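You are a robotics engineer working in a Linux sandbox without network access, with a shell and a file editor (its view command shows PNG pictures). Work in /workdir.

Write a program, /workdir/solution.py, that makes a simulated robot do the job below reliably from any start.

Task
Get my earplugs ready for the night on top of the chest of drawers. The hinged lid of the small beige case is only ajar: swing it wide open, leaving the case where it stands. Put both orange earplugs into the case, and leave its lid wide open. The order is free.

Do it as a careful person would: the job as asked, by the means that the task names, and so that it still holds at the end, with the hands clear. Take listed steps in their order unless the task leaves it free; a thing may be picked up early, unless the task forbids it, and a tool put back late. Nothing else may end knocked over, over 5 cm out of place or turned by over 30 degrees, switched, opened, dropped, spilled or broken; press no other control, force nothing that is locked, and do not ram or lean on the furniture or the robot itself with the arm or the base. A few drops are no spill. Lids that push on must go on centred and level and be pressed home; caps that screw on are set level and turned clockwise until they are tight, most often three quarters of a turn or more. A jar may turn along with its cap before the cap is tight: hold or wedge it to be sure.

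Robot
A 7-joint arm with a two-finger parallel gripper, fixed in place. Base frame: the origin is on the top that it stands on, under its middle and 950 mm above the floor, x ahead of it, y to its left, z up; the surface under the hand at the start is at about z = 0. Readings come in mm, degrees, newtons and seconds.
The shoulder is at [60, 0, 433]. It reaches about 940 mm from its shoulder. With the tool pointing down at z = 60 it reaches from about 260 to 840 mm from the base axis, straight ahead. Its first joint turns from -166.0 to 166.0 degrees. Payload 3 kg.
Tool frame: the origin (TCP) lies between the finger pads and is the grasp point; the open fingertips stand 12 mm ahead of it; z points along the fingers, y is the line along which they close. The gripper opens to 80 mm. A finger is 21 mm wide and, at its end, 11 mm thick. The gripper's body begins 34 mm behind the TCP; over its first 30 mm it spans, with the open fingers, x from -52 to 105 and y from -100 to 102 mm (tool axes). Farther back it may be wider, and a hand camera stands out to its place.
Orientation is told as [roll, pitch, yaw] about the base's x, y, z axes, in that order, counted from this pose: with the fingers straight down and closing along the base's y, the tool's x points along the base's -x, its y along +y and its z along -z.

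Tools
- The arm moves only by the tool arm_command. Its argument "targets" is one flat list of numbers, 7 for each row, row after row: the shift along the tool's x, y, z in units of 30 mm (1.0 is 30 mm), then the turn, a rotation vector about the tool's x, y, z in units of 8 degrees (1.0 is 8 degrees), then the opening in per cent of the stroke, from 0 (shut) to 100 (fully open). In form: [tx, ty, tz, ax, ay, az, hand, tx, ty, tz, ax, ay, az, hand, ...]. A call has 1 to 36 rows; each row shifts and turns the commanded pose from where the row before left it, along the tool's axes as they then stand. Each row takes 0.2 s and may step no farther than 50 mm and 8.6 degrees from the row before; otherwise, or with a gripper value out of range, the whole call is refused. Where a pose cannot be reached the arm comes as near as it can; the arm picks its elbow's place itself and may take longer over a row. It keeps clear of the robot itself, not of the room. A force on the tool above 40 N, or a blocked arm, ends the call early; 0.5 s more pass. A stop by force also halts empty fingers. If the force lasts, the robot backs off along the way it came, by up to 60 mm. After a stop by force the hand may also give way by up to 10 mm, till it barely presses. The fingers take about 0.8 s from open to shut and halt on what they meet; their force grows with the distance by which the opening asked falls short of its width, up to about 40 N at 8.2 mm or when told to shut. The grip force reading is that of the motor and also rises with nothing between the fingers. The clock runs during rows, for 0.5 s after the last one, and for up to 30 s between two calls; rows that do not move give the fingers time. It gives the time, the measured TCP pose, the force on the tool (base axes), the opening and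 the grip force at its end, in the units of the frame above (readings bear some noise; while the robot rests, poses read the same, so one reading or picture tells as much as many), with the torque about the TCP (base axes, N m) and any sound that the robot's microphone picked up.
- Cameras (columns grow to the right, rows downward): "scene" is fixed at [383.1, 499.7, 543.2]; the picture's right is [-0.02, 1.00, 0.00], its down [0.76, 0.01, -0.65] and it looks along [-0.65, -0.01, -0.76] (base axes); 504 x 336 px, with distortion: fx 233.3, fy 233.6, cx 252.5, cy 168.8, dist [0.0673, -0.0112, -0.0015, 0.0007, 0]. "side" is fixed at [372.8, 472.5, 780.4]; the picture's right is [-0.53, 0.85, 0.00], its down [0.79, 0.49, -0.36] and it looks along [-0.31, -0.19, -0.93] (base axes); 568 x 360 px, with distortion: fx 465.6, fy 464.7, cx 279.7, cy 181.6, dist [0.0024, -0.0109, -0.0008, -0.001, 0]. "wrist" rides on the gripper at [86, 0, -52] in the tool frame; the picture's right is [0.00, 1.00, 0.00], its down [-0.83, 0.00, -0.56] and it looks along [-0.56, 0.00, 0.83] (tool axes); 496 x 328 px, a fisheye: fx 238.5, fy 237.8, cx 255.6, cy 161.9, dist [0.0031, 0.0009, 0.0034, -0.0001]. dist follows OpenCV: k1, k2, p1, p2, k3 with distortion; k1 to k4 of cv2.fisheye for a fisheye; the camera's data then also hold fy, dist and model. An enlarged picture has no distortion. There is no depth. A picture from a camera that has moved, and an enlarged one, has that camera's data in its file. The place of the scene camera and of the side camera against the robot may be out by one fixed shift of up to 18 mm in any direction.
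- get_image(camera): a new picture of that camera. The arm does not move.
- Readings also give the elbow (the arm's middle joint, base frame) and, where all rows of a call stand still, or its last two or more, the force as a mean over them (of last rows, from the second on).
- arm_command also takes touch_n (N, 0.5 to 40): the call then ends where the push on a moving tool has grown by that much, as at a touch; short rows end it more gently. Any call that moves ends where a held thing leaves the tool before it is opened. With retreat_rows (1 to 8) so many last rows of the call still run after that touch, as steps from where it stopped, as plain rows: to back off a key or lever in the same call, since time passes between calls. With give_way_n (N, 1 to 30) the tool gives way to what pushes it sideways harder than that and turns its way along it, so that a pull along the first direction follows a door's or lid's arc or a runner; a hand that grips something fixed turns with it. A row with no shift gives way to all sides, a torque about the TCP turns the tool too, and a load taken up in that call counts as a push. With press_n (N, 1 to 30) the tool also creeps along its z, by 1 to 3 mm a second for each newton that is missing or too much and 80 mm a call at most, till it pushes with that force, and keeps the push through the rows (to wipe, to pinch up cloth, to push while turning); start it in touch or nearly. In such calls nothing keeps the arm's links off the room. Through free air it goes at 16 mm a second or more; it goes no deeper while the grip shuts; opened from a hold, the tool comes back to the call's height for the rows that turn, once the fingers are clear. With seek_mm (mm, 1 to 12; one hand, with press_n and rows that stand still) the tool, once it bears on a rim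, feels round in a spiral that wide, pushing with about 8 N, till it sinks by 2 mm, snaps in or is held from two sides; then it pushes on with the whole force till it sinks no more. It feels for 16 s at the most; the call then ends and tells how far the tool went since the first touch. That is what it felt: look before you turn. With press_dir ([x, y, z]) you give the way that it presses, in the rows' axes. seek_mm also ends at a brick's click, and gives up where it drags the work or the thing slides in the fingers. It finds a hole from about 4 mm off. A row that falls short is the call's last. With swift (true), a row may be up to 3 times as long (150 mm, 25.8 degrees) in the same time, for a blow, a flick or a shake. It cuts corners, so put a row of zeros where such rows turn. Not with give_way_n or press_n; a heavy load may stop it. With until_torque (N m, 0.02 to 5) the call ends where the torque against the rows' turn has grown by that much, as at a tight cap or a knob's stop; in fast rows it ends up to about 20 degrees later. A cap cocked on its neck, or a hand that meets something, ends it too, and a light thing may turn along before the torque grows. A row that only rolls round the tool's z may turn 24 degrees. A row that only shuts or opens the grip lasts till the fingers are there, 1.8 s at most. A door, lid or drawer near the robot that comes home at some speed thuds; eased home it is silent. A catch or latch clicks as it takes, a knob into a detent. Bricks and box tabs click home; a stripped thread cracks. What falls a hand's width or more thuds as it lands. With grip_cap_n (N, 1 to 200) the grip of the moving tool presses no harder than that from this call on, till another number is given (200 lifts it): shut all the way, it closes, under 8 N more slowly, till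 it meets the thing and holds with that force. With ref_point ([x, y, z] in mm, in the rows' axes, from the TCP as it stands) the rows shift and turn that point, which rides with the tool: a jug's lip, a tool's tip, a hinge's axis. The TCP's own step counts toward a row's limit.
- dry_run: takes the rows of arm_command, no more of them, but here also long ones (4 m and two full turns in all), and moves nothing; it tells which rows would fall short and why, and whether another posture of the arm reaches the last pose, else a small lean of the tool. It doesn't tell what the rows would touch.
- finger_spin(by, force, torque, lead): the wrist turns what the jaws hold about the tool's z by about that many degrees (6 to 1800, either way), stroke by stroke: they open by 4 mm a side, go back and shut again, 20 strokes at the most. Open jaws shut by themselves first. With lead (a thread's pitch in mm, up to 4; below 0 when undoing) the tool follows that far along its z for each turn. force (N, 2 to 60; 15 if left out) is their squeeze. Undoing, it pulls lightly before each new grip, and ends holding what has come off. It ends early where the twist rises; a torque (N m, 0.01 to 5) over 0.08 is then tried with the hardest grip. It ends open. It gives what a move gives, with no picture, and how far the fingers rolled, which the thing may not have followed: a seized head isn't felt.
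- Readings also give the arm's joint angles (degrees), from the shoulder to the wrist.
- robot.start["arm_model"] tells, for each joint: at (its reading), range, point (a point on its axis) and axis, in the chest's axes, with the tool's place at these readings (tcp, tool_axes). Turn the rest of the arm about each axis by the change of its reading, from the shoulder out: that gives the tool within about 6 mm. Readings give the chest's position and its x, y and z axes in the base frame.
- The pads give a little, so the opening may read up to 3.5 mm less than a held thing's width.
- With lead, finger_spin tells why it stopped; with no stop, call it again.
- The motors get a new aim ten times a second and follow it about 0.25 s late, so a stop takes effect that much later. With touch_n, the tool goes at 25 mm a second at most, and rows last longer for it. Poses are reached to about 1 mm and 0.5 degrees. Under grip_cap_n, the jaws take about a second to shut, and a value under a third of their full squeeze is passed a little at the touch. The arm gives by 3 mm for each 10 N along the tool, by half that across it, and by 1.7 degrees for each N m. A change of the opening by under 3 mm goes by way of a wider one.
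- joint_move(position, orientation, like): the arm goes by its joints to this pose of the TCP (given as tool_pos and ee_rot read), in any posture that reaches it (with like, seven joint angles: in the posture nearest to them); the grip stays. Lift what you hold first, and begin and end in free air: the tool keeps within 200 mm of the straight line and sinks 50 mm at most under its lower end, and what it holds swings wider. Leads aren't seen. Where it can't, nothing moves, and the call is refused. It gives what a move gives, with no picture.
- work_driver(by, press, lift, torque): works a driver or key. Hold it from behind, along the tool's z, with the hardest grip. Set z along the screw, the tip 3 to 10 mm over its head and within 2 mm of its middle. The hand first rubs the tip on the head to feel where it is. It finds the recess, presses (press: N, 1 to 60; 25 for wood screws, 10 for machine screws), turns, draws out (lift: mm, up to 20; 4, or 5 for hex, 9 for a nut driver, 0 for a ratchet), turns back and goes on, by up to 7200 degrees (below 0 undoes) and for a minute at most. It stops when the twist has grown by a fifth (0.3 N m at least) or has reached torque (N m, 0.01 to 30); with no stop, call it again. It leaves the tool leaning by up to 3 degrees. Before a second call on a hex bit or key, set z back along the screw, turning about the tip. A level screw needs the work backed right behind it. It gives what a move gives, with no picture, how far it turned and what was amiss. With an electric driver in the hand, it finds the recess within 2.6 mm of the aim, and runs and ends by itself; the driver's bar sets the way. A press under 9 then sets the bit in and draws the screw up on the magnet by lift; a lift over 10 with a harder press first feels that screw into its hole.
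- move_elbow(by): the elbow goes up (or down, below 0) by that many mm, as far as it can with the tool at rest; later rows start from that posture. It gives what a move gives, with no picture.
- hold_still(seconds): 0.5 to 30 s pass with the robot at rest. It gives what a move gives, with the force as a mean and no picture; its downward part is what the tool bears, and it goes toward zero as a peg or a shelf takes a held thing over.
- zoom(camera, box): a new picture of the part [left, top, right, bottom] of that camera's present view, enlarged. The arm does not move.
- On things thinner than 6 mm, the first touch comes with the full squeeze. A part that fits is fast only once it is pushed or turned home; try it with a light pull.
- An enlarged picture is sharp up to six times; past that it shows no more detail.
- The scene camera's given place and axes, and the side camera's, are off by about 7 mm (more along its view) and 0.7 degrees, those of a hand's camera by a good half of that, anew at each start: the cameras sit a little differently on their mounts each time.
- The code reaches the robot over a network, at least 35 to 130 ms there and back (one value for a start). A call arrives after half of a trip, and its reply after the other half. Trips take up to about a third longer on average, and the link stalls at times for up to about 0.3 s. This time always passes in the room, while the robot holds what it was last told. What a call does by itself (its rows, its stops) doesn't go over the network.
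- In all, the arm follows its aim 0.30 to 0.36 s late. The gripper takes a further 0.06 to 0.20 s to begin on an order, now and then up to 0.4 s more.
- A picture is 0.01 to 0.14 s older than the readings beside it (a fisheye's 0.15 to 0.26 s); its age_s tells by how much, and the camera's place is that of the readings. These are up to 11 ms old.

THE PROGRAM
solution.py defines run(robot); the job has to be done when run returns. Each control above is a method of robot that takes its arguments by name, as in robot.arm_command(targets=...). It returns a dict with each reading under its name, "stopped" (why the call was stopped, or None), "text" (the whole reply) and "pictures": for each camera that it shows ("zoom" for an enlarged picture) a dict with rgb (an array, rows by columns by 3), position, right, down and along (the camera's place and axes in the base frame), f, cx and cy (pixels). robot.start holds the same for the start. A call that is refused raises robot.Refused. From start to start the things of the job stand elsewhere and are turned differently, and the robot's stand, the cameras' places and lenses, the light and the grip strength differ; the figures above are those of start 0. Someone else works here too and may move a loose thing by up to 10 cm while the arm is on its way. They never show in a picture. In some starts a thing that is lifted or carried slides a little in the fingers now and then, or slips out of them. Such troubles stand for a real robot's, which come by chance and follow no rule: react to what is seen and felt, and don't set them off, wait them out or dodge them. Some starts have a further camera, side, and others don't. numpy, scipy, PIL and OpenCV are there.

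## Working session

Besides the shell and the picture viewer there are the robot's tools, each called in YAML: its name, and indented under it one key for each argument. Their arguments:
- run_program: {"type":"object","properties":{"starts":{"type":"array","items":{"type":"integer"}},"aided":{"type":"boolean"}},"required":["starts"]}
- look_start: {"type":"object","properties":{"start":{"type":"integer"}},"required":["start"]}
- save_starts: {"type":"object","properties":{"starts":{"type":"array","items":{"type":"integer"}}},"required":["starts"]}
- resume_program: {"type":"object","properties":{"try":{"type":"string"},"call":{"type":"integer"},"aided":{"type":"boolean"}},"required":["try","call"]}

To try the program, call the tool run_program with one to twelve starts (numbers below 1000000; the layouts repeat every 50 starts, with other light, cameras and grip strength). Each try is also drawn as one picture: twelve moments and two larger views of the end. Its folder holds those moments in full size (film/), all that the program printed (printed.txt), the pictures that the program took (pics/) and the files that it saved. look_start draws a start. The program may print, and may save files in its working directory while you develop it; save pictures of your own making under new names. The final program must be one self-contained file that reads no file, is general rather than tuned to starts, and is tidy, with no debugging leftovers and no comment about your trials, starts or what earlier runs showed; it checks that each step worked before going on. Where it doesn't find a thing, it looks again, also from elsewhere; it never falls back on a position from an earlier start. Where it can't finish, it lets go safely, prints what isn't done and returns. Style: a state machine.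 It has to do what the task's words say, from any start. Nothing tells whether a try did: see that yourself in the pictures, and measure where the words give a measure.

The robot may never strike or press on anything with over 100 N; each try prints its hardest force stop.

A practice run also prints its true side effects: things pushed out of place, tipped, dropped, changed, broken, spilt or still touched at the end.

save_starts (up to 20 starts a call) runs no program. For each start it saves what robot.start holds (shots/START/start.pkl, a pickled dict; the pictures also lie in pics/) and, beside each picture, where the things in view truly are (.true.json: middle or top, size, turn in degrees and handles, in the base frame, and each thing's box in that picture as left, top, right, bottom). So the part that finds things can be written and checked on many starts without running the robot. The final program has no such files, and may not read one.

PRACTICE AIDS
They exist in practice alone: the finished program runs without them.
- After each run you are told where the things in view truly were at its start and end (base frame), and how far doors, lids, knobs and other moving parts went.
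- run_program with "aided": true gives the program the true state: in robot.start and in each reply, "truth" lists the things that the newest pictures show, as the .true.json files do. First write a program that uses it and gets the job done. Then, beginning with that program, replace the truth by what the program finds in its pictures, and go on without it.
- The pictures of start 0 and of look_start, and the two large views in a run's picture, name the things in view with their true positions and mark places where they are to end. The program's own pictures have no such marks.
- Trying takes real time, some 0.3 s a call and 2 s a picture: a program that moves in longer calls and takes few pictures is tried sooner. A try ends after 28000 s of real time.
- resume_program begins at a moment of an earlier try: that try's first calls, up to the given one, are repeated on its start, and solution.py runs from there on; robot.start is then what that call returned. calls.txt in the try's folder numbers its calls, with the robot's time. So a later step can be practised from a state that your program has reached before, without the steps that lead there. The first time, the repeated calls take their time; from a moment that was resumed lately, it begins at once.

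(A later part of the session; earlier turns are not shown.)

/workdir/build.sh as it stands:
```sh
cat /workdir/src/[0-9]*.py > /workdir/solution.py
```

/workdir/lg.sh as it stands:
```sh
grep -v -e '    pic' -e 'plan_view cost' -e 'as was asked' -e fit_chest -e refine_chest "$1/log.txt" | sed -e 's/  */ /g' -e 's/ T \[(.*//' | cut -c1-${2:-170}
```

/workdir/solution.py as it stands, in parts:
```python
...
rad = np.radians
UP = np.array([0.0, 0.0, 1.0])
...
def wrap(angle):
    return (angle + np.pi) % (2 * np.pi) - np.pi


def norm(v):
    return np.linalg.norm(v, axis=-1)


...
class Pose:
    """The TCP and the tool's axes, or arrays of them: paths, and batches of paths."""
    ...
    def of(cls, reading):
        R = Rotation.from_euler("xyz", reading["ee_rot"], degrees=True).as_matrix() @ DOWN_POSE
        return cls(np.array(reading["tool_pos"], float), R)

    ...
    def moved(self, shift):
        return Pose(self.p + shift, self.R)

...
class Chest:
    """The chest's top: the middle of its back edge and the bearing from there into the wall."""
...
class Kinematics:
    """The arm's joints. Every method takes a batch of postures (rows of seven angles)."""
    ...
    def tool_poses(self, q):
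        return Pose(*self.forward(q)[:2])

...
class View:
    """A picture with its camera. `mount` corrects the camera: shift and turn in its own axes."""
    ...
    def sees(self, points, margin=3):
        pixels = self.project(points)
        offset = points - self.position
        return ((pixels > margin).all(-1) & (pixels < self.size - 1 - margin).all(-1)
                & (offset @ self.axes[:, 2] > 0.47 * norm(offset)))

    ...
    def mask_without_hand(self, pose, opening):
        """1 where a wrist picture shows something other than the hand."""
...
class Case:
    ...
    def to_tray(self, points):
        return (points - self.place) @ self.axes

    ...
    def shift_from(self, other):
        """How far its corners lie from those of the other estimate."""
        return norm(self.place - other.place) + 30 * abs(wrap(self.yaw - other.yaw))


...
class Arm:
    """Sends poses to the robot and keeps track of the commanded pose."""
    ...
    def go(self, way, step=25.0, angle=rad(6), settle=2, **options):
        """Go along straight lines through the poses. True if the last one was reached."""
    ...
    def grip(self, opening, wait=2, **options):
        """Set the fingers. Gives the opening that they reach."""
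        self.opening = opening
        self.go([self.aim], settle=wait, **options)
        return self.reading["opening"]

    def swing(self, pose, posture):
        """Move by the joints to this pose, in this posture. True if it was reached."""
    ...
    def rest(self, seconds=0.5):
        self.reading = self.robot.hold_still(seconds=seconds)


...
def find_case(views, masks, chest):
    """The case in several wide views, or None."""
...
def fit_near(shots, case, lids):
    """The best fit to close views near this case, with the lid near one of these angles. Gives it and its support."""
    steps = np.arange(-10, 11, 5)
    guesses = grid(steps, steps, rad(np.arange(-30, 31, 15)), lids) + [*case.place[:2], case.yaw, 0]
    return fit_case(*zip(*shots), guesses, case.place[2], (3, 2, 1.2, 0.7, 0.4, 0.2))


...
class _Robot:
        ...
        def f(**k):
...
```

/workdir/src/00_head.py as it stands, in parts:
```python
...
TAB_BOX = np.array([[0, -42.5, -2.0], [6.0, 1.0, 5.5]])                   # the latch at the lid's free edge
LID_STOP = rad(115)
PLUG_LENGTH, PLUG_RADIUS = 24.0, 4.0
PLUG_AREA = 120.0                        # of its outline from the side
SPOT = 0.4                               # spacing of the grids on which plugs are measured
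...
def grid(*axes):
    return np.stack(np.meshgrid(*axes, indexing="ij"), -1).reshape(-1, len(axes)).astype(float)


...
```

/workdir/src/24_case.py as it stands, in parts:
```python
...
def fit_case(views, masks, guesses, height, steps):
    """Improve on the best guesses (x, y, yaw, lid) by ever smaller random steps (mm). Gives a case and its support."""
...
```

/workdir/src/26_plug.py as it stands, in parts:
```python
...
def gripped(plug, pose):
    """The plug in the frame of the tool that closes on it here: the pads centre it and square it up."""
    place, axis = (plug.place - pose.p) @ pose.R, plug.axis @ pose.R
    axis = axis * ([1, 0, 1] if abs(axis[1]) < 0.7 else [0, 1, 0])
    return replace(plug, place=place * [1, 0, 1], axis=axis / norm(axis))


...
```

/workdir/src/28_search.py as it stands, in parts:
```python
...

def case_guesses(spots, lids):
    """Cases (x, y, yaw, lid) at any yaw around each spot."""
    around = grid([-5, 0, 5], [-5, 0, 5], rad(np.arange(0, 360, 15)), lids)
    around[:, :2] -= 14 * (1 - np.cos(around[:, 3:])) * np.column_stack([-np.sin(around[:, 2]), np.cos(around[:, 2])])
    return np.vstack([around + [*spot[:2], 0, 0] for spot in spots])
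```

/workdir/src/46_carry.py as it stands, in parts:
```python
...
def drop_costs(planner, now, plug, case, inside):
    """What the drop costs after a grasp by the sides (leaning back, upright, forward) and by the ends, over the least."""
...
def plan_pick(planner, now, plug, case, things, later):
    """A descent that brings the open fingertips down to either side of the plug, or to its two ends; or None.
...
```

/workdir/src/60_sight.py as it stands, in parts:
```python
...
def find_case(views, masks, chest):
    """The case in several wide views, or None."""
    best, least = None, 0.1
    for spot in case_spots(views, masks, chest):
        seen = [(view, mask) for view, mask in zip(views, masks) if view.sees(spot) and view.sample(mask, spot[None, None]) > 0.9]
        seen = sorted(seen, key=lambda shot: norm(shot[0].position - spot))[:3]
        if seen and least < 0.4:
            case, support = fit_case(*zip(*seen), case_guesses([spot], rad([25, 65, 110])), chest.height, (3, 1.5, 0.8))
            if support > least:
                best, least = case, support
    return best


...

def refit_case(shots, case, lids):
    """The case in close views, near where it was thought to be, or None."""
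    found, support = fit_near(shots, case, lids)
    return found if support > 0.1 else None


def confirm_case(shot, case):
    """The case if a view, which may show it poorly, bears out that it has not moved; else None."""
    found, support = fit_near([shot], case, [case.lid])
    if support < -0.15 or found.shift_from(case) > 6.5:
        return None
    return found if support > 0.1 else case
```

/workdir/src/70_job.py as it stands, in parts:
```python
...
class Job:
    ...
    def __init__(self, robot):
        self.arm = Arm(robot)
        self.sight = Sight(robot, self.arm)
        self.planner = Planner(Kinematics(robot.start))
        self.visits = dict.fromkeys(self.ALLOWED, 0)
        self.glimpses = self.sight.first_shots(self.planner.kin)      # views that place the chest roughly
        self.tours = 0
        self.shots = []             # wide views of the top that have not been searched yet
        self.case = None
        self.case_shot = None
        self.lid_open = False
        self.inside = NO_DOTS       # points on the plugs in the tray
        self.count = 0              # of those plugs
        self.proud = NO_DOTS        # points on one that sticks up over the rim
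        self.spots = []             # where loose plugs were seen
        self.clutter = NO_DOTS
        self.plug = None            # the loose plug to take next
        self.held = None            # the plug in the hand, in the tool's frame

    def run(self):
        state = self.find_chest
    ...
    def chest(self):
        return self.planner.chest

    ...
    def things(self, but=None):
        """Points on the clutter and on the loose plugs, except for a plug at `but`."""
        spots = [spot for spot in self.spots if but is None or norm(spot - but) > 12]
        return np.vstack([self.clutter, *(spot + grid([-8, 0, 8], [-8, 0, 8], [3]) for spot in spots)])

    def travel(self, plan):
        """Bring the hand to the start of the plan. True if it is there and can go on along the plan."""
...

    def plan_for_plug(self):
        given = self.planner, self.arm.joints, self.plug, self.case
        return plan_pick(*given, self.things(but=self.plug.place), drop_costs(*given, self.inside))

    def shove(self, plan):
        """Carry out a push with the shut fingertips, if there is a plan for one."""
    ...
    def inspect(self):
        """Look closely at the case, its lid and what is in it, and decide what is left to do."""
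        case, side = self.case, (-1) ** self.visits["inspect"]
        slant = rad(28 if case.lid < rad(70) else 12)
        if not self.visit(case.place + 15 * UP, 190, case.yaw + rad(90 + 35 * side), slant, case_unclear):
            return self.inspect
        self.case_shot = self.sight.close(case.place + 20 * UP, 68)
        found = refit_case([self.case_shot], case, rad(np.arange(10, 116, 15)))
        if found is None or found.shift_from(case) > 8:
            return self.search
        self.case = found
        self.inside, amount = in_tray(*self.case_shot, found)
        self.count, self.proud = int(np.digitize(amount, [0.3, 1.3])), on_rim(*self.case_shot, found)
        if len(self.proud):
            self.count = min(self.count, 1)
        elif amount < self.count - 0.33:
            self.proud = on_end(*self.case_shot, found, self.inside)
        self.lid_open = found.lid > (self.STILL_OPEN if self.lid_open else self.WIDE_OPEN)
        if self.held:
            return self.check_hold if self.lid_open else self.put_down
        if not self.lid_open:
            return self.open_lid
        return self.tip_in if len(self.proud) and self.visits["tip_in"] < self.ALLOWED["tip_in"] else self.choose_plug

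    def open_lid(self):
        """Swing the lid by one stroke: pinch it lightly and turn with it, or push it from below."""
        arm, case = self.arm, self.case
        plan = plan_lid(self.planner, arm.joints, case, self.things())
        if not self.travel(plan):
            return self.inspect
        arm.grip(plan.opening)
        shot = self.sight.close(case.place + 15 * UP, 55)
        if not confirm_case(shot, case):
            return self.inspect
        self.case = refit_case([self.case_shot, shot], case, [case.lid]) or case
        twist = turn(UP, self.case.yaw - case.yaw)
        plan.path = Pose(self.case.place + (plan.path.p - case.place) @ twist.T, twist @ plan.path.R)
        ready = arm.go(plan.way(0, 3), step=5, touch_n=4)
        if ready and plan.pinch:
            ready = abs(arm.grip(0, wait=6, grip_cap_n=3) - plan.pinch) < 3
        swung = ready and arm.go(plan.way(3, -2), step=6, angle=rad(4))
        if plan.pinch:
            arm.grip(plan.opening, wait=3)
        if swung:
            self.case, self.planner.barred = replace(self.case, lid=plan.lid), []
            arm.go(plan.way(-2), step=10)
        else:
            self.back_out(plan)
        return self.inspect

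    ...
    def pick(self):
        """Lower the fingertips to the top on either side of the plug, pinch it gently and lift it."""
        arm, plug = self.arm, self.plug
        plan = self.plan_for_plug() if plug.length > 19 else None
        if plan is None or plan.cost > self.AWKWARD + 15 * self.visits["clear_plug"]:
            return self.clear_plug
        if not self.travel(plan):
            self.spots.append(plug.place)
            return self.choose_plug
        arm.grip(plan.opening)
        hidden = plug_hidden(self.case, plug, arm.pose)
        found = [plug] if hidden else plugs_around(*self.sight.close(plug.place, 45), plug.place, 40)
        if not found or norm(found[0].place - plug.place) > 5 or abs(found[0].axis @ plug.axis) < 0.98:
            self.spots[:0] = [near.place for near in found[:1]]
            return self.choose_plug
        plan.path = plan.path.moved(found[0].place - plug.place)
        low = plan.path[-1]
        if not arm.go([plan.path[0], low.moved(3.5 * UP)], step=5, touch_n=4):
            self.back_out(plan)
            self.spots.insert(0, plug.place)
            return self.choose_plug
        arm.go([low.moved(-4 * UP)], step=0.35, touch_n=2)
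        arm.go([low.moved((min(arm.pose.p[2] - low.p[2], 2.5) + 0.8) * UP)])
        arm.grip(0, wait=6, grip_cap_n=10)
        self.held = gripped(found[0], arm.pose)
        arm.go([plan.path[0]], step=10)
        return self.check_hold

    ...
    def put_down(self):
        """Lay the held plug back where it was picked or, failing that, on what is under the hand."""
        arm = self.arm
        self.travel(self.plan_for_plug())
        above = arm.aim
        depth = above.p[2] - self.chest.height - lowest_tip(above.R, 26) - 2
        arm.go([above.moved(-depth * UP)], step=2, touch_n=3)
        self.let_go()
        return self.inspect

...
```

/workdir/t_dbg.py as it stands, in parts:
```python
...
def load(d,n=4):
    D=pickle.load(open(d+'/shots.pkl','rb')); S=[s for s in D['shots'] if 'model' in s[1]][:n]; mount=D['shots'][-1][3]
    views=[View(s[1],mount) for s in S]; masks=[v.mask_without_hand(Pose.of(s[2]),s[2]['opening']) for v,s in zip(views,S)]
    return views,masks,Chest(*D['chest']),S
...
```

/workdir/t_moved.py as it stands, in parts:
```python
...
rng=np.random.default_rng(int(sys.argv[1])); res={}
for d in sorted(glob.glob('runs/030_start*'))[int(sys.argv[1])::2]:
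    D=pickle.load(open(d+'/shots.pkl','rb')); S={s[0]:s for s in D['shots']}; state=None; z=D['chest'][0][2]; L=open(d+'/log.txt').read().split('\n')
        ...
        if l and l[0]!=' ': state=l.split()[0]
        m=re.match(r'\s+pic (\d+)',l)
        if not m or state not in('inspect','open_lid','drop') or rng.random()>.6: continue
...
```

```bash
cd /workdir; sh lg.sh runs/038_start234 150 | sed -n '/INJECT case2/,$p' | grep -e fit_case -e '^[a-z]' | head -42; echo; sh lg.sh runs/038_start239 150 | sed -n '/INJECT case2/,$p' | grep -e fit_case -e '^[a-z]' -e TRAV| head -24; echo;  sh lg.sh runs/038_start238 150 | sed -n '/INJECT slip/,/INJECT case2/p' | grep -e fit_case -e '^[a-z]' -e TRAV| head -34
```

```text
drop call 167 t 339.4
 fit_case 1v [565.4 59.8 149. ] yaw -31.5 lid 82.6 ERR [-12.8 -44.8 -1. ] 0.5 -31.8 sup -0.74 (0.6s)
inspect call 172 t 347.0
 fit_case 1v [575.2 55.6 149. ] yaw -33.1 lid 57.9 ERR [ -2.3 -43.2 -1. ] -1.1 -56.5 sup -0.54 (0.7s)
search call 176 t 353.0
 fit_case 3v [595.8 84.5 149. ] yaw -36.1 lid 64.2 ERR [-0.1 -7.7 -1. ] -4.1 -50.2 sup 0.43 (1.6s)
inspect call 194 t 381.6
 fit_case 1v [599. 90.9 149. ] yaw -32.1 lid 115.1 ERR [-0.8 -0.6 -1. ] -0.1 0.7 sup 0.57 (0.8s)
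search call 198 t 390.2
 fit_case 3v [598.7 91.5 149. ] yaw 150.5 lid 83.7 ERR [-1.4 -0.2 -1. ] -177.5 -30.7 sup 0.36 (1.5s)
 fit_case 3v [614.4 117.9 149. ] yaw 147.7 lid 27.4 ERR [-2. 30.5 -1. ] 179.7 -87.0 sup 0.12 (1.5s)
 fit_case 3v [507.7 213.9 149. ] yaw -179.1 lid 30.6 ERR [-143.4 55.3 -1. ] -147.1 -83.8 sup -0.51 (1.5s)
 fit_case 3v [569.9 112.4 149. ] yaw 61.8 lid 42.7 ERR [-36.9 2.1 -1. ] 93.8 -71.7 sup -0.36 (1.5s)
 fit_case 3v [554.9 207.6 149. ] yaw 166.4 lid 36.1 ERR [-100.1 75. -1. ] -161.6 -78.3 sup -0.49 (1.5s)
 fit_case 3v [464.9 230.1 149. ] yaw -167.2 lid 50.7 ERR [-188.3 46.4 -1. ] -135.2 -63.7 sup -0.34 (1.5s)
 fit_case 3v [597.6 224.1 149. ] yaw 161.3 lid 58.8 ERR [-72.5 111.6 -1. ] -166.7 -55.6 sup -0.35 (1.5s)
 fit_case 3v [528.7 161.3 149. ] yaw -179.8 lid 8.9 ERR [-97.7 21.8 -1. ] -147.8 -105.5 sup -0.66 (1.5s)
inspect call 215 t 417.2
 fit_case 1v [599.4 90.4 149. ] yaw 147.5 lid 107.3 ERR [-0.2 -0.9 -1. ] 179.5 -7.1 sup 0.38 (0.8s)
check_hold call 219 t 436.9
drop call 221 t 439.1
 fit_case 1v [599.2 91.1 149. ] yaw 148.1 lid 75.7 ERR [-0.7 -0.3 -1. ] -179.9 -38.7 sup 0.23 (0.8s)
inspect call 228 t 452.5
 fit_case 1v [598.8 89.3 149. ] yaw 147.7 lid 102.2 ERR [ 0.2 -0.7 -1. ] 179.7 -12.8 sup 0.41 (0.9s)
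check_hold call 232 t 458.3
drop call 234 t 460.7
 fit_case 1v [598.7 89.4 149. ] yaw 147.8 lid 66.3 ERR [ 0.1 -0.7 -1. ] 179.8 -48.7 sup 0.28 (0.9s)
inspect call 244 t 484.8
 fit_case 1v [598.7 89.6 149. ] yaw 147.8 lid 75.8 ERR [-0. -0.5 -1. ] 179.8 -39.1 sup 0.46 (1.1s)
open_lid call 249 t 493.7
 fit_case 1v [598.2 90. 149. ] yaw 148.3 lid 108.0 ERR [-0.7 -0.4 -1. ] -179.7 -6.9 sup 0.45 (0.7s)
 fit_case 2v [598.4 89.8 149. ] yaw 147.9 lid 113.3 ERR [-0.4 -0.5 -1. ] 179.9 -1.6 sup 0.24 (1.4s)
inspect call 258 t 524.1
 fit_case 1v [598.4 89.2 149. ] yaw 147.9 lid 71.8 ERR [-0.1 -1. -1. ] 179.9 -43.1 sup 0.44 (1.0s)
open_lid call 262 t 530.6
 fit_case 1v [598.2 90.2 149. ] yaw 148.1 lid 111.5 ERR [-0.8 -0.3 -1. ] -179.9 -3.4 sup 0.23 (0.9s)
 fit_case 2v [598.2 89.2 149. ] yaw 147.5 lid 106.0 ERR [-0.3 -1.1 -1. ] 179.5 -8.9 sup 0.18 (1.8s)
inspect call 271 t 560.8
 fit_case 1v [598.6 89.6 149. ] yaw 148.1 lid 74.4 ERR [-0.1 -0.6 -1. ] -179.9 -40.5 sup 0.48 (0.9s)
open_lid call 275 t 566.8
 fit_case 1v [599.8 92.9 149. ] yaw 148.1 lid 106.8 ERR [-0.9 2.9 -1. ] -179.9 -8.1 sup 0.38 (0.7s)
 fit_case 2v [598.3 89.7 149. ] yaw 148.2 lid 82.4 ERR [-0.5 -0.6 -1. ] -179.8 -32.5 sup 0.15 (1.5s)

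drop call 150 t 292.8
 fit_case 1v [ 594.7 -335.1 148.5] yaw 32.6 lid 78.9 ERR [52.7 16.7 -1.5] 58.6 -36.1 sup -0.19 (0.7s)
inspect call 153 t 298.3
 fit_case 1v [ 557.5 -294.3 148.5] yaw -26.6 lid 6.6 ERR [ 1.4 37. -1.5] -0.6 -108.4 sup 0.01 (0.7s)
search call 156 t 301.9
 fit_case 3v [ 539.1 -327.8 148.5] yaw 154.4 lid 120.0 ERR [-0.4 -1.1 -1.5] -179.6 5.0 sup 0.48 (1.6s)
inspect call 173 t 327.9
 fit_case 1v [ 539.5 -326.4 148.5] yaw 153.1 lid 78.1 ERR [-0.7 0.3 -1.5] 179.1 -36.9 sup 0.32 (1.0s)
put_down call 178 t 338.1
 TRAVEL FAILED [-67. -12. 18. 172. 12. 20. 74.]
inspect call 183 t 382.9
 fit_case 1v [ 540. -327.3 148.5] yaw 153.7 lid 67.5 ERR [ 0.1 -0.3 -1.5] 179.7 -47.5 sup 0.35 (0.9s)
open_lid call 186 t 386.4
 fit_case 1v [ 540.3 -326.5 148.5] yaw 153.5 lid 39.8 ERR [ 0.1 0.6 -1.5] 179.5 -75.2 sup 0.10 (1.0s)
 fit_case 2v [ 540.2 -326.6 148.5] yaw 153.2 lid 68.1 ERR [ 0. 0.4 -1.5] 179.2 -46.9 sup -0.00 (1.9s)
inspect call 194 t 413.2
 fit_case 1v [ 539.7 -326.6 148.5] yaw 154.3 lid 60.2 ERR [-0.4 0.2 -1.5] -179.7 -54.8 sup 0.08 (0.9s)
search call 197 t 416.9
 fit_case 3v [ 539.2 -326.9 148.5] yaw -25.8 lid 94.6 ERR [-0.7 -0.2 -1.5] 0.2 -20.4 sup 0.50 (2.1s)
inspect call 213 t 441.6
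 fit_case 1v [ 539.1 -326.5 148.5] yaw -26.8 lid 115.4 ERR [-1. 0.1 -1.5] -0.8 0.4 sup 0.70 (1.2s)
choose_plug call 216 t 448.8
pick call 220 t 456.5
check_hold call 229 t 478.9

drop call 112 t 242.1
check_hold call 117 t 250.4
inspect call 121 t 255.2
 fit_case 1v [163. 375.4 -1.2] yaw 178.6 lid 112.3 ERR [ 0. -0.4 -1.2] -0.4 -1.4 sup 0.72 (0.8s)
choose_plug call 127 t 263.6
choose_plug call 130 t 267.7
search call 130 t 267.7
 fit_case 3v [166.9 370.8 -1.2] yaw 85.0 lid 13.9 ERR [-4. 4.2 -1.2] -94.0 -99.8 sup 0.12 (1.5s)
 fit_case 3v [558.4 455.4 -1.2] yaw 140.1 lid 71.7 ERR [-393.9 -87.3 -1.2] -38.9 -42.0 sup -0.44 (1.6s)
 fit_case 3v [146.7 336.8 -1.2] yaw 49.9 lid 4.5 ERR [15.6 38.5 -1.2] -129.1 -109.2 sup -0.32 (1.5s)
 fit_case 2v [ 67.4 540.3 -1.2] yaw 46.6 lid 6.9 ERR [ 98.4 -163.6 -1.2] -132.4 -106.8 sup -0.35 (1.0s)
 fit_case 3v [-79.2 392. -1.2] yaw 41.3 lid 7.5 ERR [242.4 -12.7 -1.2] -137.7 -106.2 sup -0.21 (1.5s)
 fit_case 3v [135.5 627.3 -1.2] yaw -133.6 lid 95.4 ERR [ 31.9 -251.8 -1.2] 47.4 -18.3 sup -0.35 (1.5s)
 fit_case 3v [-99. 372.4 -1.2] yaw 44.2 lid 7.6 ERR [261.9 7.2 -1.2] -134.8 -106.1 sup -0.18 (1.5s)
 fit_case 3v [176. 667. -1.2] yaw -135.8 lid 95.2 ERR [ -7.9 -292.2 -1.2] 45.2 -18.5 sup -0.33 (1.5s)
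inspect call 144 t 287.4
 fit_case 1v [167.4 373.5 -1.2] yaw 89.2 lid 7.1 ERR [-4.4 1.4 -1.2] -89.8 -106.6 sup 0.08 (0.7s)
search call 147 t 303.0
 fit_case 2v [163.9 375.8 -1.2] yaw -4.3 lid 0.0 ERR [-0.9 -0.8 -1.2] 176.7 -113.7 sup 0.39 (1.1s)
 fit_case 2v [547.4 471.2 -1.2] yaw 44.1 lid 8.8 ERR [-382.7 -102.8 -1.2] -134.9 -104.9 sup -0.41 (1.2s)
 fit_case 2v [157.8 345.5 -1.2] yaw 179.4 lid 19.7 ERR [ 4.7 29.6 -1.2] 0.4 -94.0 sup -0.12 (1.1s)
 fit_case 2v [409.3 229.8 -1.2] yaw 32.4 lid 103.5 ERR [-248.8 140.8 -1.2] -146.6 -10.2 sup -0.16 (1.2s)
 fit_case 3v [478.7 364. -1.2] yaw 93.0 lid 7.6 ERR [-315.8 5.5 -1.2] -86.0 -106.1 sup -0.28 (1.7s)
 fit_case 2v [329.4 241.1 -1.2] yaw -75.4 lid 7.5 ERR [-168.7 130.9 -1.2] 105.6 -106.2 sup -0.77 (1.1s)
 fit_case 3v [468.8 382.5 -1.2] yaw 22.8 lid 116.1 ERR [-305.7 -12.8 -1.2] -156.2 2.4 sup 0.15 (1.7s)
 fit_case 3v [565.6 427.7 -1.2] yaw 109.0 lid 83.1 ERR [-401.7 -59.7 -1.2] -70.0 -30.6 sup -0.45 (1.6s)
inspect call 161 t 322.9
 fit_case 1v [161.9 374.7 -1.2] yaw -1.2 lid 91.3 ERR [ 1.1 0.3 -1.2] 179.8 -22.4 sup -0.22 (0.8s)
search call 167 t 345.4
 fit_case 3v [162.7 375.2 -1.2] yaw 179.3 lid 98.5 ERR [ 0.3 -0.2 -1.2] 0.3 -15.2 sup 0.32 (1.7s)
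 fit_case 2v [160.2 345.1 -1.2] yaw 0.8 lid 34.4 ERR [ 2.2 29.9 -1.2] -178.2 -79.3 sup -0.07 (1.3s)
 fit_case 3v [572. 436.9 -1.2] yaw 122.1 lid 17.7 ERR [-407.8 -69. -1.2] -56.9 -96.0 sup -0.32 (1.5s)
 fit_case 3v [301.8 133.9 -1.2] yaw 0.1 lid 62.7 ERR [-143. 238.6 -1.2] -178.9 -51.0 sup -0.45 (1.6s)
 fit_case 3v [445.7 260. -1.2] yaw 48.6 lid 79.8 ERR [-284.7 110.1 -1.2] -130.4 -33.9 sup -0.30 (1.5s)
```

```bash
cd /workdir; cat > t_creep.py <<'E'
import glob,re,pickle,sys,numpy as np
from solution import Pose
for d in sorted(glob.glob(sys.argv[1])):
    D=pickle.load(open(d+'/shots.pkl','rb')); runs=[];cur=[]
    for s in D['shots']:
        r=s[2]; P=Pose.of(r); T=[(np.array(t['centre'])-P.p)@P.R for t in s[4].get('orange earplug',[])]; T=[t for t in T if np.linalg.norm(t)<25]
        if T and 2<r['opening']<12: cur.append((r['time_s'],T[0],r['finger_force'],r['opening']))
        elif cur: runs.append(cur); cur=[]
    print(d[9:],' | '.join(f'F{c[0][2]:.0f} '+' '.join(f'{t-c[0][0]:.0f}s:{p[2]:.1f}/{o:.1f}' for t,p,f,o in c) for c in runs))
E
python t_creep.py 'runs/038*'; python t_creep.py 'runs/030*'
```

```text
start234 F17 0s:8.6/7.2 | F15 0s:9.2/7.2 8s:8.5/7.2 14s:8.9/7.2 22s:8.6/7.2 25s:8.8/7.2 37s:8.4/7.2 42s:9.2/7.2 51s:8.5/7.2 58s:8.9/7.2 61s:8.7/7.2 72s:8.6/7.2 78s:8.5/7.2 98s:8.8/7.2 100s:8.8/7.2 108s:9.1/7.2 119s:9.0/7.2 121s:9.0/7.2 136s:9.0/7.2
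start235 F28 0s:8.8/7.0 | F7 0s:8.9/7.8 5s:9.1/7.8 17s:11.1/7.8 24s:11.8/7.8 28s:13.1/7.8 34s:13.4/7.8 38s:13.1/7.8 51s:13.3/7.8 53s:13.3/7.8 | F6 0s:8.8/8.0 9s:10.3/8.0
start236 F32 0s:8.0/6.9 | F7 0s:8.6/7.6 7s:9.2/7.6 13s:9.0/7.6 18s:9.0/7.6 21s:8.8/7.6 31s:8.7/7.6 36s:9.0/7.6 48s:8.6/7.6 50s:8.6/7.6 55s:8.8/7.6 | F10 0s:10.9/7.4 8s:10.5/7.4
start237 F13 0s:9.9/7.4 | F10 0s:9.7/7.5 9s:9.9/7.5 16s:10.2/7.5 21s:10.3/7.5 24s:9.2/7.5 30s:10.0/7.5 34s:12.4/7.5 45s:12.9/7.5 47s:12.9/7.5 56s:13.4/7.5 | F18 0s:8.8/7.2 12s:8.8/7.1
start238 F34 0s:9.2/6.8 | F8 0s:8.8/7.7 8s:8.5/7.7 15s:9.1/7.7 20s:8.7/7.7 24s:8.4/7.7 30s:9.3/7.7 41s:9.0/7.7 65s:8.7/7.7 68s:8.7/7.7 75s:8.5/7.7 | F10 0s:8.7/7.6 9s:9.1/7.6
start239 F28 0s:8.7/6.9 | F7 0s:10.8/7.9 6s:10.7/7.9 9s:10.0/7.9 16s:11.2/7.9 19s:12.1/7.9 30s:12.4/7.9 35s:12.4/7.9 45s:12.8/7.9 | F27 0s:8.9/7.2 6s:8.3/7.2 | F6 0s:10.0/7.8 6s:11.1/7.8
start240 F26 0s:9.3/6.9 | F27 0s:8.8/7.0 10s:8.7/7.0 17s:9.2/7.0 23s:9.1/7.0 26s:9.1/7.0 32s:8.8/7.0 36s:8.6/7.0 50s:8.2/7.0 52s:8.2/7.0 60s:8.7/7.0 | F26 0s:8.6/7.1 7s:8.6/7.1
start5022 F13 0s:8.3/7.8 | F9 0s:8.0/7.4 9s:7.4/7.4 13s:7.5/7.4 20s:8.1/7.4 23s:8.0/7.4 34s:7.6/7.4 38s:7.9/7.4 44s:7.4/7.4 46s:7.5/7.4 53s:8.2/7.4 | F11 0s:8.6/7.6 10s:8.6/7.6
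start101 F7 0s:8.9/7.3 8s:8.7/7.3 | F9 0s:7.6/7.7 9s:8.2/7.7
start102 F10 0s:8.8/7.2 10s:9.9/7.2 | F10 0s:8.9/7.6 11s:9.9/7.6
start103 F22 0s:10.8/7.1 12s:10.5/7.1 | F22 0s:10.6/6.9 12s:10.3/6.9
start108 F22 0s:9.9/7.2 6s:10.0/7.2 | F20 0s:8.8/7.4 8s:9.3/7.4
start109 F8 0s:10.0/7.7 8s:9.3/7.7 | F9 0s:8.6/7.7 11s:8.8/7.7
start111 F25 0s:10.1/7.1 5s:10.1/7.1 | F25 0s:9.9/7.2 8s:9.4/7.2
start112 F20 0s:9.9/7.3 8s:9.8/7.3 | F20 0s:9.1/7.1 8s:8.5/7.1
start113 F8 0s:8.6/7.9 8s:9.3/7.9 | F20 0s:10.2/7.0 6s:9.8/7.0
start114 F21 0s:10.3/7.2 8s:10.3/7.0 | F21 0s:8.6/7.5 9s:8.6/7.5
start115 F28 0s:9.2/6.8 9s:8.6/6.8 | F29 0s:8.2/7.0 9s:8.1/7.0
start116 F6 0s:9.3/7.7 9s:9.6/7.7 | F8 0s:9.2/7.6 11s:8.5/7.6
start119 
```

```bash
cd /workdir; grep -n -B4 -A12 'INJECT case2' runs/038_start235/log.txt | cut -c1-160 | head -12; sed -n '181,192p' runs/038_start235/calls.txt; sed -n '/^put_down/,/^inspect/p' runs/038_start239/log.txt | cut -c1-200
sh build.sh; cat > body.py <<'E'

def run(robot):
    arm=Arm(robot); K=Kinematics(robot.start); arm.opening=26; p0=arm.pose; print(p0.p, robot.start['opening'])
    def z():
        o=robot.get_image(camera='wrist'); P=arm.pose
        return [((np.array(t['centre'])-P.p)@P.R).round(1).tolist() for t in o['truth'] if t['name']=='orange earplug' and norm(np.array(t['centre'])-P.p)<25][:1]
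    arm.grip(0,wait=6,grip_cap_n=CAP); print(arm.reading['opening'],arm.reading['finger_force'])
    arm.go([p0.moved(60*UP)],step=10); q0=arm.joints; print(z())
    for k in range(12):
        q=q0+rad([-8,-8,0,0,0,0,50])*((k+1)%2)
        arm.swing(K.tool_poses(q[None])[0],q); arm.rest(); print(arm.reading['time_s'],arm.reading['finger_force'],z(),end=' ')
    arm.go([p0.moved(UP)],step=5); arm.grip(26)
E
echo "CAP=25" >> solution.py; cat body.py >> solution.py
```

```text
167-    grip 0 -> 7.8 7.0 [162.6 445.3  13.1] [-0.2, 0.0, 0.7]
168-check_hold call 187 t 386.1
169-    pic 189
170-    plug_in_hand [[-1.6  0.   8.7] yaw -0 len 24.6] T [[0.8, 0.2, 8.9]] (0.0s)
171:    INJECT case2
172-drop call 189 t 387.2
173-    plan_drop cost 16 op 17 lean 12 at [152.8 417.9  34. ] q [  83.   28.   -7.  143.  -38.   14. -134.] spot [ 0.  -6.  25.1] axis [-1.  0. -0.] (2.0s)
174-    pic 192
175-    plug_in_hand [[-0.8  0.   8.7] yaw -0 len 24.6] T [[0.5, 0.2, 9.1]] (0.0s)
176-    fit_case 1v [136.4 415.5   0.4] yaw -36.9 lid 85.8 ERR [-52.7   6.1   0.4] 75.1 -29.2 sup -0.41 (0.8s)
177-inspect call 192 t 392.3
178-    plan_view cost 9 op 0 lean 19 at [164.4 399.2 121.8] q [  60.   28.   -1.  153.  -48.  -20. -181.] (0.2s)
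181 371.9 s hold_still
182 372.0 s zoom
183 375.6 s arm_command
184 379.1 s arm_command
185 380.4 s arm_command
186 383.7 s arm_command
187 386.1 s arm_command
188 387.2 s hold_still
189 387.4 s zoom
190 391.2 s joint_move
191 392.3 s hold_still
192 392.3 s zoom
put_down call 178 t 338.1
    plan_drop cost 74 op 17 lean 0 at [ 539.5 -326.4  188.3] q [-34.  21.   0. 121.  -0.  38.  83.] spot [ 0.   0.  31.8] axis [0. 1. 0.] (15.1s)
    plan_drop cost 78 op 17 lean 0 at [ 549.3 -324.2  185.5] q [-34.  22.  -0. 119.  -0.  39. -82.] spot [-6.   0.  27.4] axis [-0.2 -0.9 -0.5] (12.9s)
    plan_drop cost 77 op 17 lean 0 at [ 535.5 -317.2  185.5] q [-34.  19.   0. 123.  -0.  38.  68.] spot [ 6.  -0.  27.4] axis [-0.2  0.9  0.5] (13.4s)
    plan_drop cost 17 op 33 lean 28 at [ 543.9 -317.7  181.9] q [-31.  22.   4. 119. -42.  47. -59.] spot [ 0.  -6.  26.3] axis [-1.  0.  0.] (1.7s)
    drop_costs [61.1 56.8 59.6  0. ] (43.1s)
    plan_pick cost 29 op 36 lean 0 at [ 247.3 -247.7  160.5] q [-70. -12.  21. 172.  13.  20.  73.] (0.8s)
    TRAVEL FAILED [-67. -12.  18. 172.  12.  20.  74.]
    STOP 181 arm_command stopped in row 29: the force on the tool changed by as much as was asked; the commanded pose now lies on the row's line, as far along as the tool got [247.0, -247.7, 167.3] [-
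    grip 17.0 -> 16.6 0.0 [ 247.  -247.7  167.3] [-0.8, 0.1, -0.2]
inspect call 183 t 382.9
```

resume_program:
  try: "038_start235"
  call: 185
  aided: true

```text
start 235: the program ran to its end; ended at 430 s after 41 calls; force stops 0; side effects: none; picture: runs/039_start235/film.png
truly, at the start (base frame, mm): earplug case lid middle [115.0, 369.0, 28.0], turned to 29.6 degrees (shut 0.0, open 115.0); orange earplug middle [163.0, 445.0, 4.0], turned 135.0 degrees; beige earplug case middle [112.0, 371.0, 8.0], turned -113.0 degrees; orange earplug middle [276.0, 417.0, 4.0], turned 135.0 degrees; black usb charger middle [438.0, 354.0, 13.0], turned -135.0 degrees
truly, at the end (base frame, mm): earplug case lid middle [143.0, 356.0, 33.0], turned to 115.0 degrees (shut 0.0, open 115.0); orange earplug middle [162.0, 444.0, 4.0], turned 135.0 degrees; beige earplug case middle [112.0, 368.0, 8.0], turned -112.0 degrees; orange earplug middle [311.0, 453.0, 4.0], turned 135.0 degrees; top chest drawer middle [144.0, 209.0, -140.0], slid to 0.0 (shut 0.0, open 343.0); black usb charger middle [438.0, 354.0, 13.0], turned -135.0 degrees; face cloth middle [-34.0, 78.0, 3.0]; second chest drawer middle [145.0, 208.0, -346.0], slid to 0.0 (shut 0.0, open 343.0)
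truly, parts that move: earplug case lid turns from 0 (shut) to 115 (open) degrees: 29.6 at the start, 29.3 to 115 on the way, 115 at the end; top chest drawer slides from 0 (shut) to 343 (open) mm: 0 at the start, 0 to 0 on the way, 0 at the end; second chest drawer slides from 0 (shut) to 343 (open) mm: 0 at the start, 0 to 0 on the way, 0 at the end
[162.3 445.3  13.2] 26.0
6.9 34.6
[[0.4, -0.6, 8.4]]
388.4 34.8 [[0.2, -0.3, 9.3]] 391.7 35.1 [[0.3, 0.3, 8.4]] 394.9 34.4 [[0.8, -0.4, 9.6]] 398.2 34.4 [[0.5, 0.4, 9.3]] 401.5 34.5 [[0.2, 0.1, 8.5]] 404.8 34.2 [[0.7, -0.0, 8.8]] 408.1 34.5 [[0.5, 0.1, 9.0]] 411.4 33.9 [[0.8, 0.4, 8.6]] 414.6 34.7 [[0.1, -0.1, 8.6]] 417.9 34.5 [[0.2, 0.2, 8.8]] 421.2 34.7 [[0.6, 0.3, 9.0]] 424.4 34.4 [[0.3, -0.7, 8.5]]
```

```bash
cd /workdir; sed -i 's/^CAP=25/CAP=10/' solution.py
```

```text
(no output)
```

resume_program:
  try: "038_start235"
  call: 185
  aided: true

```text
start 235: the program ran to its end; ended at 430 s after 41 calls; force stops 0; side effects: none; picture: runs/040_start235/film.png
truly, at the start (base frame, mm): earplug case lid middle [115.0, 369.0, 28.0], turned to 29.6 degrees (shut 0.0, open 115.0); orange earplug middle [163.0, 445.0, 4.0], turned 135.0 degrees; beige earplug case middle [112.0, 371.0, 8.0], turned -113.0 degrees; orange earplug middle [276.0, 417.0, 4.0], turned 135.0 degrees; black usb charger middle [438.0, 354.0, 13.0], turned -135.0 degrees
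truly, at the end (base frame, mm): earplug case lid middle [143.0, 356.0, 33.0], turned to 115.0 degrees (shut 0.0, open 115.0); orange earplug middle [161.0, 445.0, 4.0], turned 135.0 degrees; beige earplug case middle [112.0, 368.0, 8.0], turned -112.0 degrees; orange earplug middle [311.0, 453.0, 4.0], turned 135.0 degrees; top chest drawer middle [144.0, 209.0, -140.0], slid to 0.0 (shut 0.0, open 343.0); black usb charger middle [438.0, 354.0, 13.0], turned -135.0 degrees; face cloth middle [-34.0, 78.0, 3.0]; second chest drawer middle [145.0, 208.0, -346.0], slid to 0.0 (shut 0.0, open 343.0)
truly, parts that move: earplug case lid turns from 0 (shut) to 115 (open) degrees: 29.6 at the start, 29.6 to 115 on the way, 115 at the end; top chest drawer slides from 0 (shut) to 343 (open) mm: 0 at the start, 0 to 0 on the way, 0 at the end; second chest drawer slides from 0 (shut) to 343 (open) mm: 0 at the start, 0 to 0 on the way, 0 at the end
[162.3 445.3  13.2] 26.0
7.0 31.8
[[0.1, -0.3, 8.6]]
388.8 32.0 [[0.1, 0.0, 9.3]] 392.1 32.3 [[0.6, 0.3, 8.6]] 395.4 31.6 [[0.1, -0.2, 9.0]] 398.6 31.6 [[0.3, 0.6, 9.3]] 401.9 31.7 [[0.1, -0.0, 8.6]] 405.1 31.4 [[0.5, -0.4, 9.2]] 408.4 31.7 [[0.3, 0.3, 9.2]] 411.7 32.1 [[0.5, -0.5, 8.6]] 415.0 31.8 [[0.1, 0.6, 9.0]] 418.2 31.6 [[0.1, -0.0, 9.4]] 421.5 31.8 [[0.3, -0.1, 8.4]] 424.8 31.8 [[0.8, 0.1, 8.3]]
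```

```bash
cd /workdir; sed -i 's/^CAP=10/CAP=6/; s/arm.grip(0,wait=6,grip_cap_n=CAP);/arm.grip(0,wait=6,grip_cap_n=CAP); arm.grip(14,wait=4); arm.grip(0,wait=6,grip_cap_n=CAP);/' solution.py
```

```text
(no output)
```

resume_program:
  try: "038_start235"
  call: 185
  aided: true

```text
start 235: the program ran to its end; ended at 435 s after 43 calls; force stops 0; side effects: none; picture: runs/041_start235/film.png
truly, at the start (base frame, mm): earplug case lid middle [115.0, 369.0, 28.0], turned to 29.6 degrees (shut 0.0, open 115.0); orange earplug middle [163.0, 445.0, 4.0], turned 135.0 degrees; beige earplug case middle [112.0, 371.0, 8.0], turned -113.0 degrees; orange earplug middle [276.0, 417.0, 4.0], turned 135.0 degrees; black usb charger middle [438.0, 354.0, 13.0], turned -135.0 degrees
truly, at the end (base frame, mm): earplug case lid middle [143.0, 356.0, 33.0], turned to 115.0 degrees (shut 0.0, open 115.0); orange earplug middle [163.0, 446.0, 4.0], turned 134.0 degrees; beige earplug case middle [112.0, 368.0, 8.0], turned -112.0 degrees; orange earplug middle [311.0, 453.0, 4.0], turned 135.0 degrees; top chest drawer middle [144.0, 209.0, -140.0], slid to 0.0 (shut 0.0, open 343.0); black usb charger middle [438.0, 354.0, 13.0], turned -135.0 degrees; face cloth middle [-34.0, 78.0, 3.0]; second chest drawer middle [145.0, 208.0, -346.0], slid to 0.0 (shut 0.0, open 343.0)
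truly, parts that move: earplug case lid turns from 0 (shut) to 115 (open) degrees: 29.6 at the start, 29.6 to 115 on the way, 115 at the end; top chest drawer slides from 0 (shut) to 343 (open) mm: 0 at the start, 0 to 0 on the way, 0 at the end; second chest drawer slides from 0 (shut) to 343 (open) mm: 0 at the start, 0 to 0 on the way, 0 at the end
[162.3 445.3  13.2] 26.0
7.1 17.7
[[0.0, 0.3, 8.8]]
393.9 17.0 [[0.3, -0.0, 9.2]] 397.2 16.9 [[0.3, -0.0, 9.2]] 400.4 17.2 [[0.0, 0.2, 9.3]] 403.7 16.5 [[0.6, -0.4, 9.2]] 406.9 17.3 [[0.7, 0.4, 9.4]] 410.2 16.2 [[0.3, -0.4, 9.2]] 413.4 17.1 [[0.1, 0.4, 9.2]] 416.7 16.9 [[0.0, -0.0, 9.3]] 419.9 17.5 [[-0.2, 0.1, 9.1]] 423.2 16.9 [[0.3, 0.0, 8.8]] 426.4 17.0 [[0.2, -0.2, 9.2]] 429.7 17.4 [[0.5, -0.3, 8.8]]
```

```bash
cd /workdir; cat > t_open.py <<'E'
import pickle,glob,re,sys,time
from solution import *
def tours(pattern):
    for d in sorted(glob.glob(pattern)):
        D=pickle.load(open(d+'/shots.pkl','rb')); S=D['shots']; ch=Chest(*D['chest']); cur=[]; groups=[]
        for s in S:
            if 'model' in s[1]: cur.append(s)
            elif cur: groups.append((cur,s)); cur=[]
        for g,nxt in groups:
            g=g[-4:]; T=nxt[4]; c,ld=T['beige earplug case'][0],T['earplug case lid'][0]
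            true=Case(np.array([*c['centre'][:2],ch.height]),rad(c['yaw']),rad(ld['now'])); mount=S[-1][3]
            views=[View(s[1],mount) for s in g]; masks=[v.mask_without_hand(Pose.of(s[2]),s[2]['opening']) for v,s in zip(views,g)]
            yield d[9:],g[0][0],views,masks,ch,true,[np.array(t['centre']) for t in T.get('orange earplug',[])]
if __name__=='__main__':
    import solution
    sup=[]; f=solution.fit_case
    def g(*a):
        r=f(*a); sup.append(r[1]); return r
    solution.fit_case=g; n=0; good=[]; t=time.time()
    for k,(d,call,views,masks,ch,true,_) in enumerate(tours(sys.argv[1])):
        if k%2!=int(sys.argv[2]): continue
        sup.clear(); c=find_case(views,masks,ch); n+=1
        if c is None or c.shift_from(true)>5 or abs(c.lid-true.lid)>.3: print(d,call,'lid',round(np.degrees(true.lid)),c and (true.to_tray(c.place).round(),round(np.degrees(wrap(c.yaw-true.yaw))),round(np.degrees(c.lid))),np.round(sup,2),flush=True)
        else: good.append(max(sup))
    print(n,'good',np.sort(good).round(2),round((time.time()-t)/n,1))
E
cat > two.sh <<'E'
export OMP_NUM_THREADS=1 OPENBLAS_NUM_THREADS=1; sh build.sh; (python "$@" 0 > a.txt 2>&1 & python "$@" 1 > b.txt 2>&1; wait); cat a.txt b.txt
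E
sh two.sh t_open.py 'runs/038*'
```

```text
start234 202 lid 114 (array([-1., -0.,  0.]), -178, 84) [ 0.36  0.12 -0.51 -0.36 -0.49 -0.34 -0.35 -0.66]
start238 151 lid 114 (array([-1., -1.,  0.]), 177, 0) [ 0.39 -0.41 -0.12 -0.16 -0.28 -0.77  0.15 -0.45]
start238 217 lid 114 (array([-1., -5.,  0.]), 0, 3) [ 0.27  0.18 -0.49 -0.71 -0.57 -0.54  0.17 -0.52]
start239 160 lid 115 (array([-0., -1.,  0.]), -180, 120) [0.48]
21 good [0.5  0.56 0.57 0.67 0.67 0.77 0.77 0.81 0.81 0.81 0.84 0.89 0.9  0.91
 1.04 1.06 1.17] 3.6
start234 181 lid 114 (array([-0., -8.,  0.]), -4, 64) [0.43]
start238 134 lid 114 (array([-4.,  4.,  0.]), -94, 14) [ 0.12 -0.44 -0.32 -0.35 -0.21 -0.35 -0.18 -0.33]
start239 200 lid 115 (array([-1., -0.,  0.]), 0, 95) [0.5]
21 good [0.32 0.48 0.51 0.58 0.59 0.64 0.65 0.71 0.73 0.73 0.76 0.78 0.83 0.84
 0.96 1.01 1.06 1.25] 3.3
```

```bash
cd /workdir; python - <<'E'
def sub(f,a,b):
    s=open(f).read(); assert s.count(a)==1,(f,a,s.count(a)); open(f,'w').write(s.replace(a,b))
s=open('src/28_search.py').read(); a=s.index('def case_guesses(')
s=s[:a]+'''def case_guesses(spot):
    """Cases (x, y, yaw, lid) at any yaw around a spot, which may lie on the tray or toward a lid that stands open."""
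    kinds = np.array([[25, 0], [65, 8], [112, 0], [112, 11], [112, 22]])
    x, y, yaw, kind = grid([-5, 0, 5], [-5, 0, 5], rad(np.arange(0, 360, 15)), np.arange(len(kinds))).T
    lid, back = kinds[kind.astype(int)].T
    return np.column_stack([spot[0] + x + back * np.sin(yaw), spot[1] + y - back * np.cos(yaw), yaw, rad(lid)])


'''
open('src/28_search.py','w').write(s)
sub('src/60_sight.py',"""        if seen and least < 0.4:
            case, support = fit_case(*zip(*seen), case_guesses([spot], rad([25, 65, 110])), chest.height, (3, 1.5, 0.8))
""","""        if seen and least < 0.5:
            case, support = fit_case(*zip(*seen), case_guesses(spot), chest.height, (3, 1.5))
            if support > -0.1:      # the tray alone fits either way round
                guesses = grid(*case.place[:2, None], case.yaw + rad([0, 90, 180, 270]), LID_ANGLES)
                case, support = fit_case(*zip(*seen), guesses, chest.height, (2, 1.3, 0.8))
""")
sub('src/00_head.py',"""LID_STOP = rad(115)
""","""LID_STOP = rad(115)
LID_ANGLES = rad(np.arange(10, 116, 15))
""")
sub('src/70_job.py',"rad(np.arange(10, 116, 15))","LID_ANGLES")
E
sh two.sh t_open.py 'runs/038*'; sh two.sh t_open.py 'runs/030*'
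```

```text
21 good [0.5  0.54 0.56 0.59 0.61 0.67 0.67 0.72 0.76 0.8  0.81 0.83 0.83 0.83
 0.87 0.89 0.9  0.94 1.04 1.06 1.14] 3.8
21 good [0.43 0.48 0.51 0.55 0.61 0.64 0.65 0.65 0.71 0.71 0.72 0.73 0.77 0.77
 0.82 0.85 0.91 0.98 1.   1.07 1.27] 4.3
7 good [0.45 0.57 0.6  0.6  0.67 0.71 0.8 ] 4.7
6 good [0.58 0.63 0.68 0.72 0.79 0.79] 4.6
```

```bash
cd /workdir; grep -B5 '40 N' runs/038_start236/log.txt | cut -c1-230; grep -h 'calibrate' runs/03[0178]*/log.txt | sed 's/.* z \([-0-9.]*\) n.*/\1/' | awk '{z=$1; if (z>75) z-=150; print z}' | sort -n | tr '\n' ' '
cat > t_flip.py <<'E'
import pickle,glob,re,sys
from solution import *
np.set_printoptions(precision=2,suppress=True,linewidth=190)
res=[]
for d in sorted(glob.glob('runs/030_start*')+glob.glob('runs/028_start*')+glob.glob('runs/038_start23[6-9]'))[int(sys.argv[1])::2]:
    D=pickle.load(open(d+'/shots.pkl','rb')); S={s[0]:s for s in D['shots']}; state=None; z=D['chest'][0][2]; L=open(d+'/log.txt').read().split('\n')
    for k,l in enumerate(L):
        if l and l[0]!=' ': state=l.split()[0]
        m=re.match(r'\s+pic (\d+)',l)
        if not m or state!='inspect': continue
        s=S[int(m[1])]; T=s[4]; c,ld=T['beige earplug case'][0],T['earplug case lid'][0]
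        true=Case(np.array([*c['centre'][:2],z]),rad(c['yaw']),rad(ld['now'])); v=View(s[1],s[3]); shot=(v,v.mask_without_hand(Pose.of(s[2]),s[2]['opening']))
        if not v.sees(true.place,100): continue
        a=fit_near([shot],true,LID_ANGLES); b=fit_near([shot],replace(true,yaw=true.yaw+np.pi),LID_ANGLES)
        res.append((a[1]-b[1],a[1],ld['now'],np.degrees(a[0].lid)-ld['now']))
res=np.array(res); print(len(res)); print(res[np.argsort(res[:,0])][:5]); print('lid err',np.sort(res[:,3])[[0,1,2,-3,-2,-1]])
E
sh two.sh t_flip.py
```

```text
    drop_costs [0. 0. 0. 0.] (2.5s)
    plan_pick cost 14 op 26 lean 14 at [357.1  -0.3 163.8] q [ -0. -10.   0. 165.   0.  39.   0.] (0.3s)
    grip 26 -> 25.4 0.0 [357.3   0.2 221.9] [-0.1, -1.3, 0.1]
    pic 212
    plugs_around [[359.8   1.5 153.6] yaw -0 len 24.4] T [([583.0, 111.0, 159.0], -132.0), ([360.0, 0.0, 154.0], -90.0)] (0.0s)
    STOP 214 arm_command stopped in row 13: the force on the tool passed its limit at 40 N (the readings are from after the stop); the commanded pose is now the measured one [358.0, 1.9, 164.0] [0.0, -0.9, -0.1]
-1.5 -1.4 -1.4 -1.4 -1.3 -1.2 -1.1 -1 -1 -0.8 -0.8 -0.8 -0.8 -0.8 -0.7 -0.7 -0.7 -0.6 -0.6 -0.4 -0.4 -0.4 -0.4 -0.4 -0.3 -0.3 -0.2 -0.2 -0.2 -0.2 -0.1 -0.1 0.0 0.1 0.1 0.3 0.3 0.4 20.0 20.0 74
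[[ -0.03   0.3  115.    -1.02]
 [  0.12   0.31 115.    -0.89]
 [  0.14   0.53  73.2    0.29]
 [  0.15   0.7  115.     0.07]
 [  0.16   0.41 115.    -0.79]]
lid err [-8.83 -2.68 -2.39  0.99  1.09  7.63]
75
[[  0.09   0.62 111.9   -1.24]
 [  0.09   0.39  71.4   -1.14]
 [  0.12   0.54 111.9   -2.22]
 [  0.15   0.61 111.1    1.55]
 [  0.21   0.66 115.     0.04]]
lid err [-2.22 -1.73 -1.56  1.55  1.69  2.05]
```

```bash
cd /workdir; python - <<'E'
def sub(f,a,b):
    s=open(f).read(); assert s.count(a)==1,(f,a,s.count(a)); open(f,'w').write(s.replace(a,b))
s=open('src/60_sight.py').read(); a=s.index('def refit_case('); b=s.index('def confirm_case(')
s=s[:a]+'''def refit_case(shot, case):
    """The case in a clear view, with its lid at any angle; None if it does not stand as it was thought to."""
    found, support = fit_near([shot], case, LID_ANGLES)
    _, other_way_round = fit_near([shot], replace(case, yaw=case.yaw + np.pi), LID_ANGLES)
    return found if support > max(0.1, other_way_round - 0.08) and found.shift_from(case) < 8 else None


'''+s[b:]
open('src/60_sight.py','w').write(s)
J='src/70_job.py'
sub(J,"""        found = refit_case([self.case_shot], case, LID_ANGLES)
        if found is None or found.shift_from(case) > 8:
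            return self.search
""","""        found = refit_case(self.case_shot, case)
        if found is None:
            return self.put_down if self.held else self.search
""")
sub(J,"""        self.case = refit_case([self.case_shot, shot], case, [case.lid]) or case
""","""        found, support = fit_near([self.case_shot, shot], case, [case.lid])
        self.case = found if support > 0.1 else case
""")
sub(J,"arm.grip(0, wait=6, grip_cap_n=10)\n        self.held = gripped(found[0], arm.pose)","arm.grip(0, wait=6, grip_cap_n=20)\n        self.held, self.picked = gripped(found[0], arm.pose), plan")
sub(J,"        self.travel(self.plan_for_plug())\n","        self.travel(self.picked)\n")
sub(J,"""    def plan_for_plug(self):
        given = self.planner, self.arm.joints, self.plug, self.case
        return plan_pick(*given, self.things(but=self.plug.place), drop_costs(*given, self.inside))

""","")
sub(J,"""        plan = self.plan_for_plug() if plug.length > 19 else None
""","""        if plug.length < 19:
            return self.clear_plug
        given = self.planner, arm.joints, plug, self.case
        plan = plan_pick(*given, self.things(but=plug.place), drop_costs(*given, self.inside))
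""")
sub(J,"""        self.held = None            # the plug in the hand, in the tool's frame
""","""        self.held = None            # the plug in the hand, in the tool's frame
        self.picked = None          # the plan by which it was picked
""")
E
grep -n 'gap_to(plan.path' src/70_job.py
```

```text
77:            if arm.aim.gap_to(plan.path[0])[0] < 3 and planner.can_follow(arm.joints, plan.path):
```

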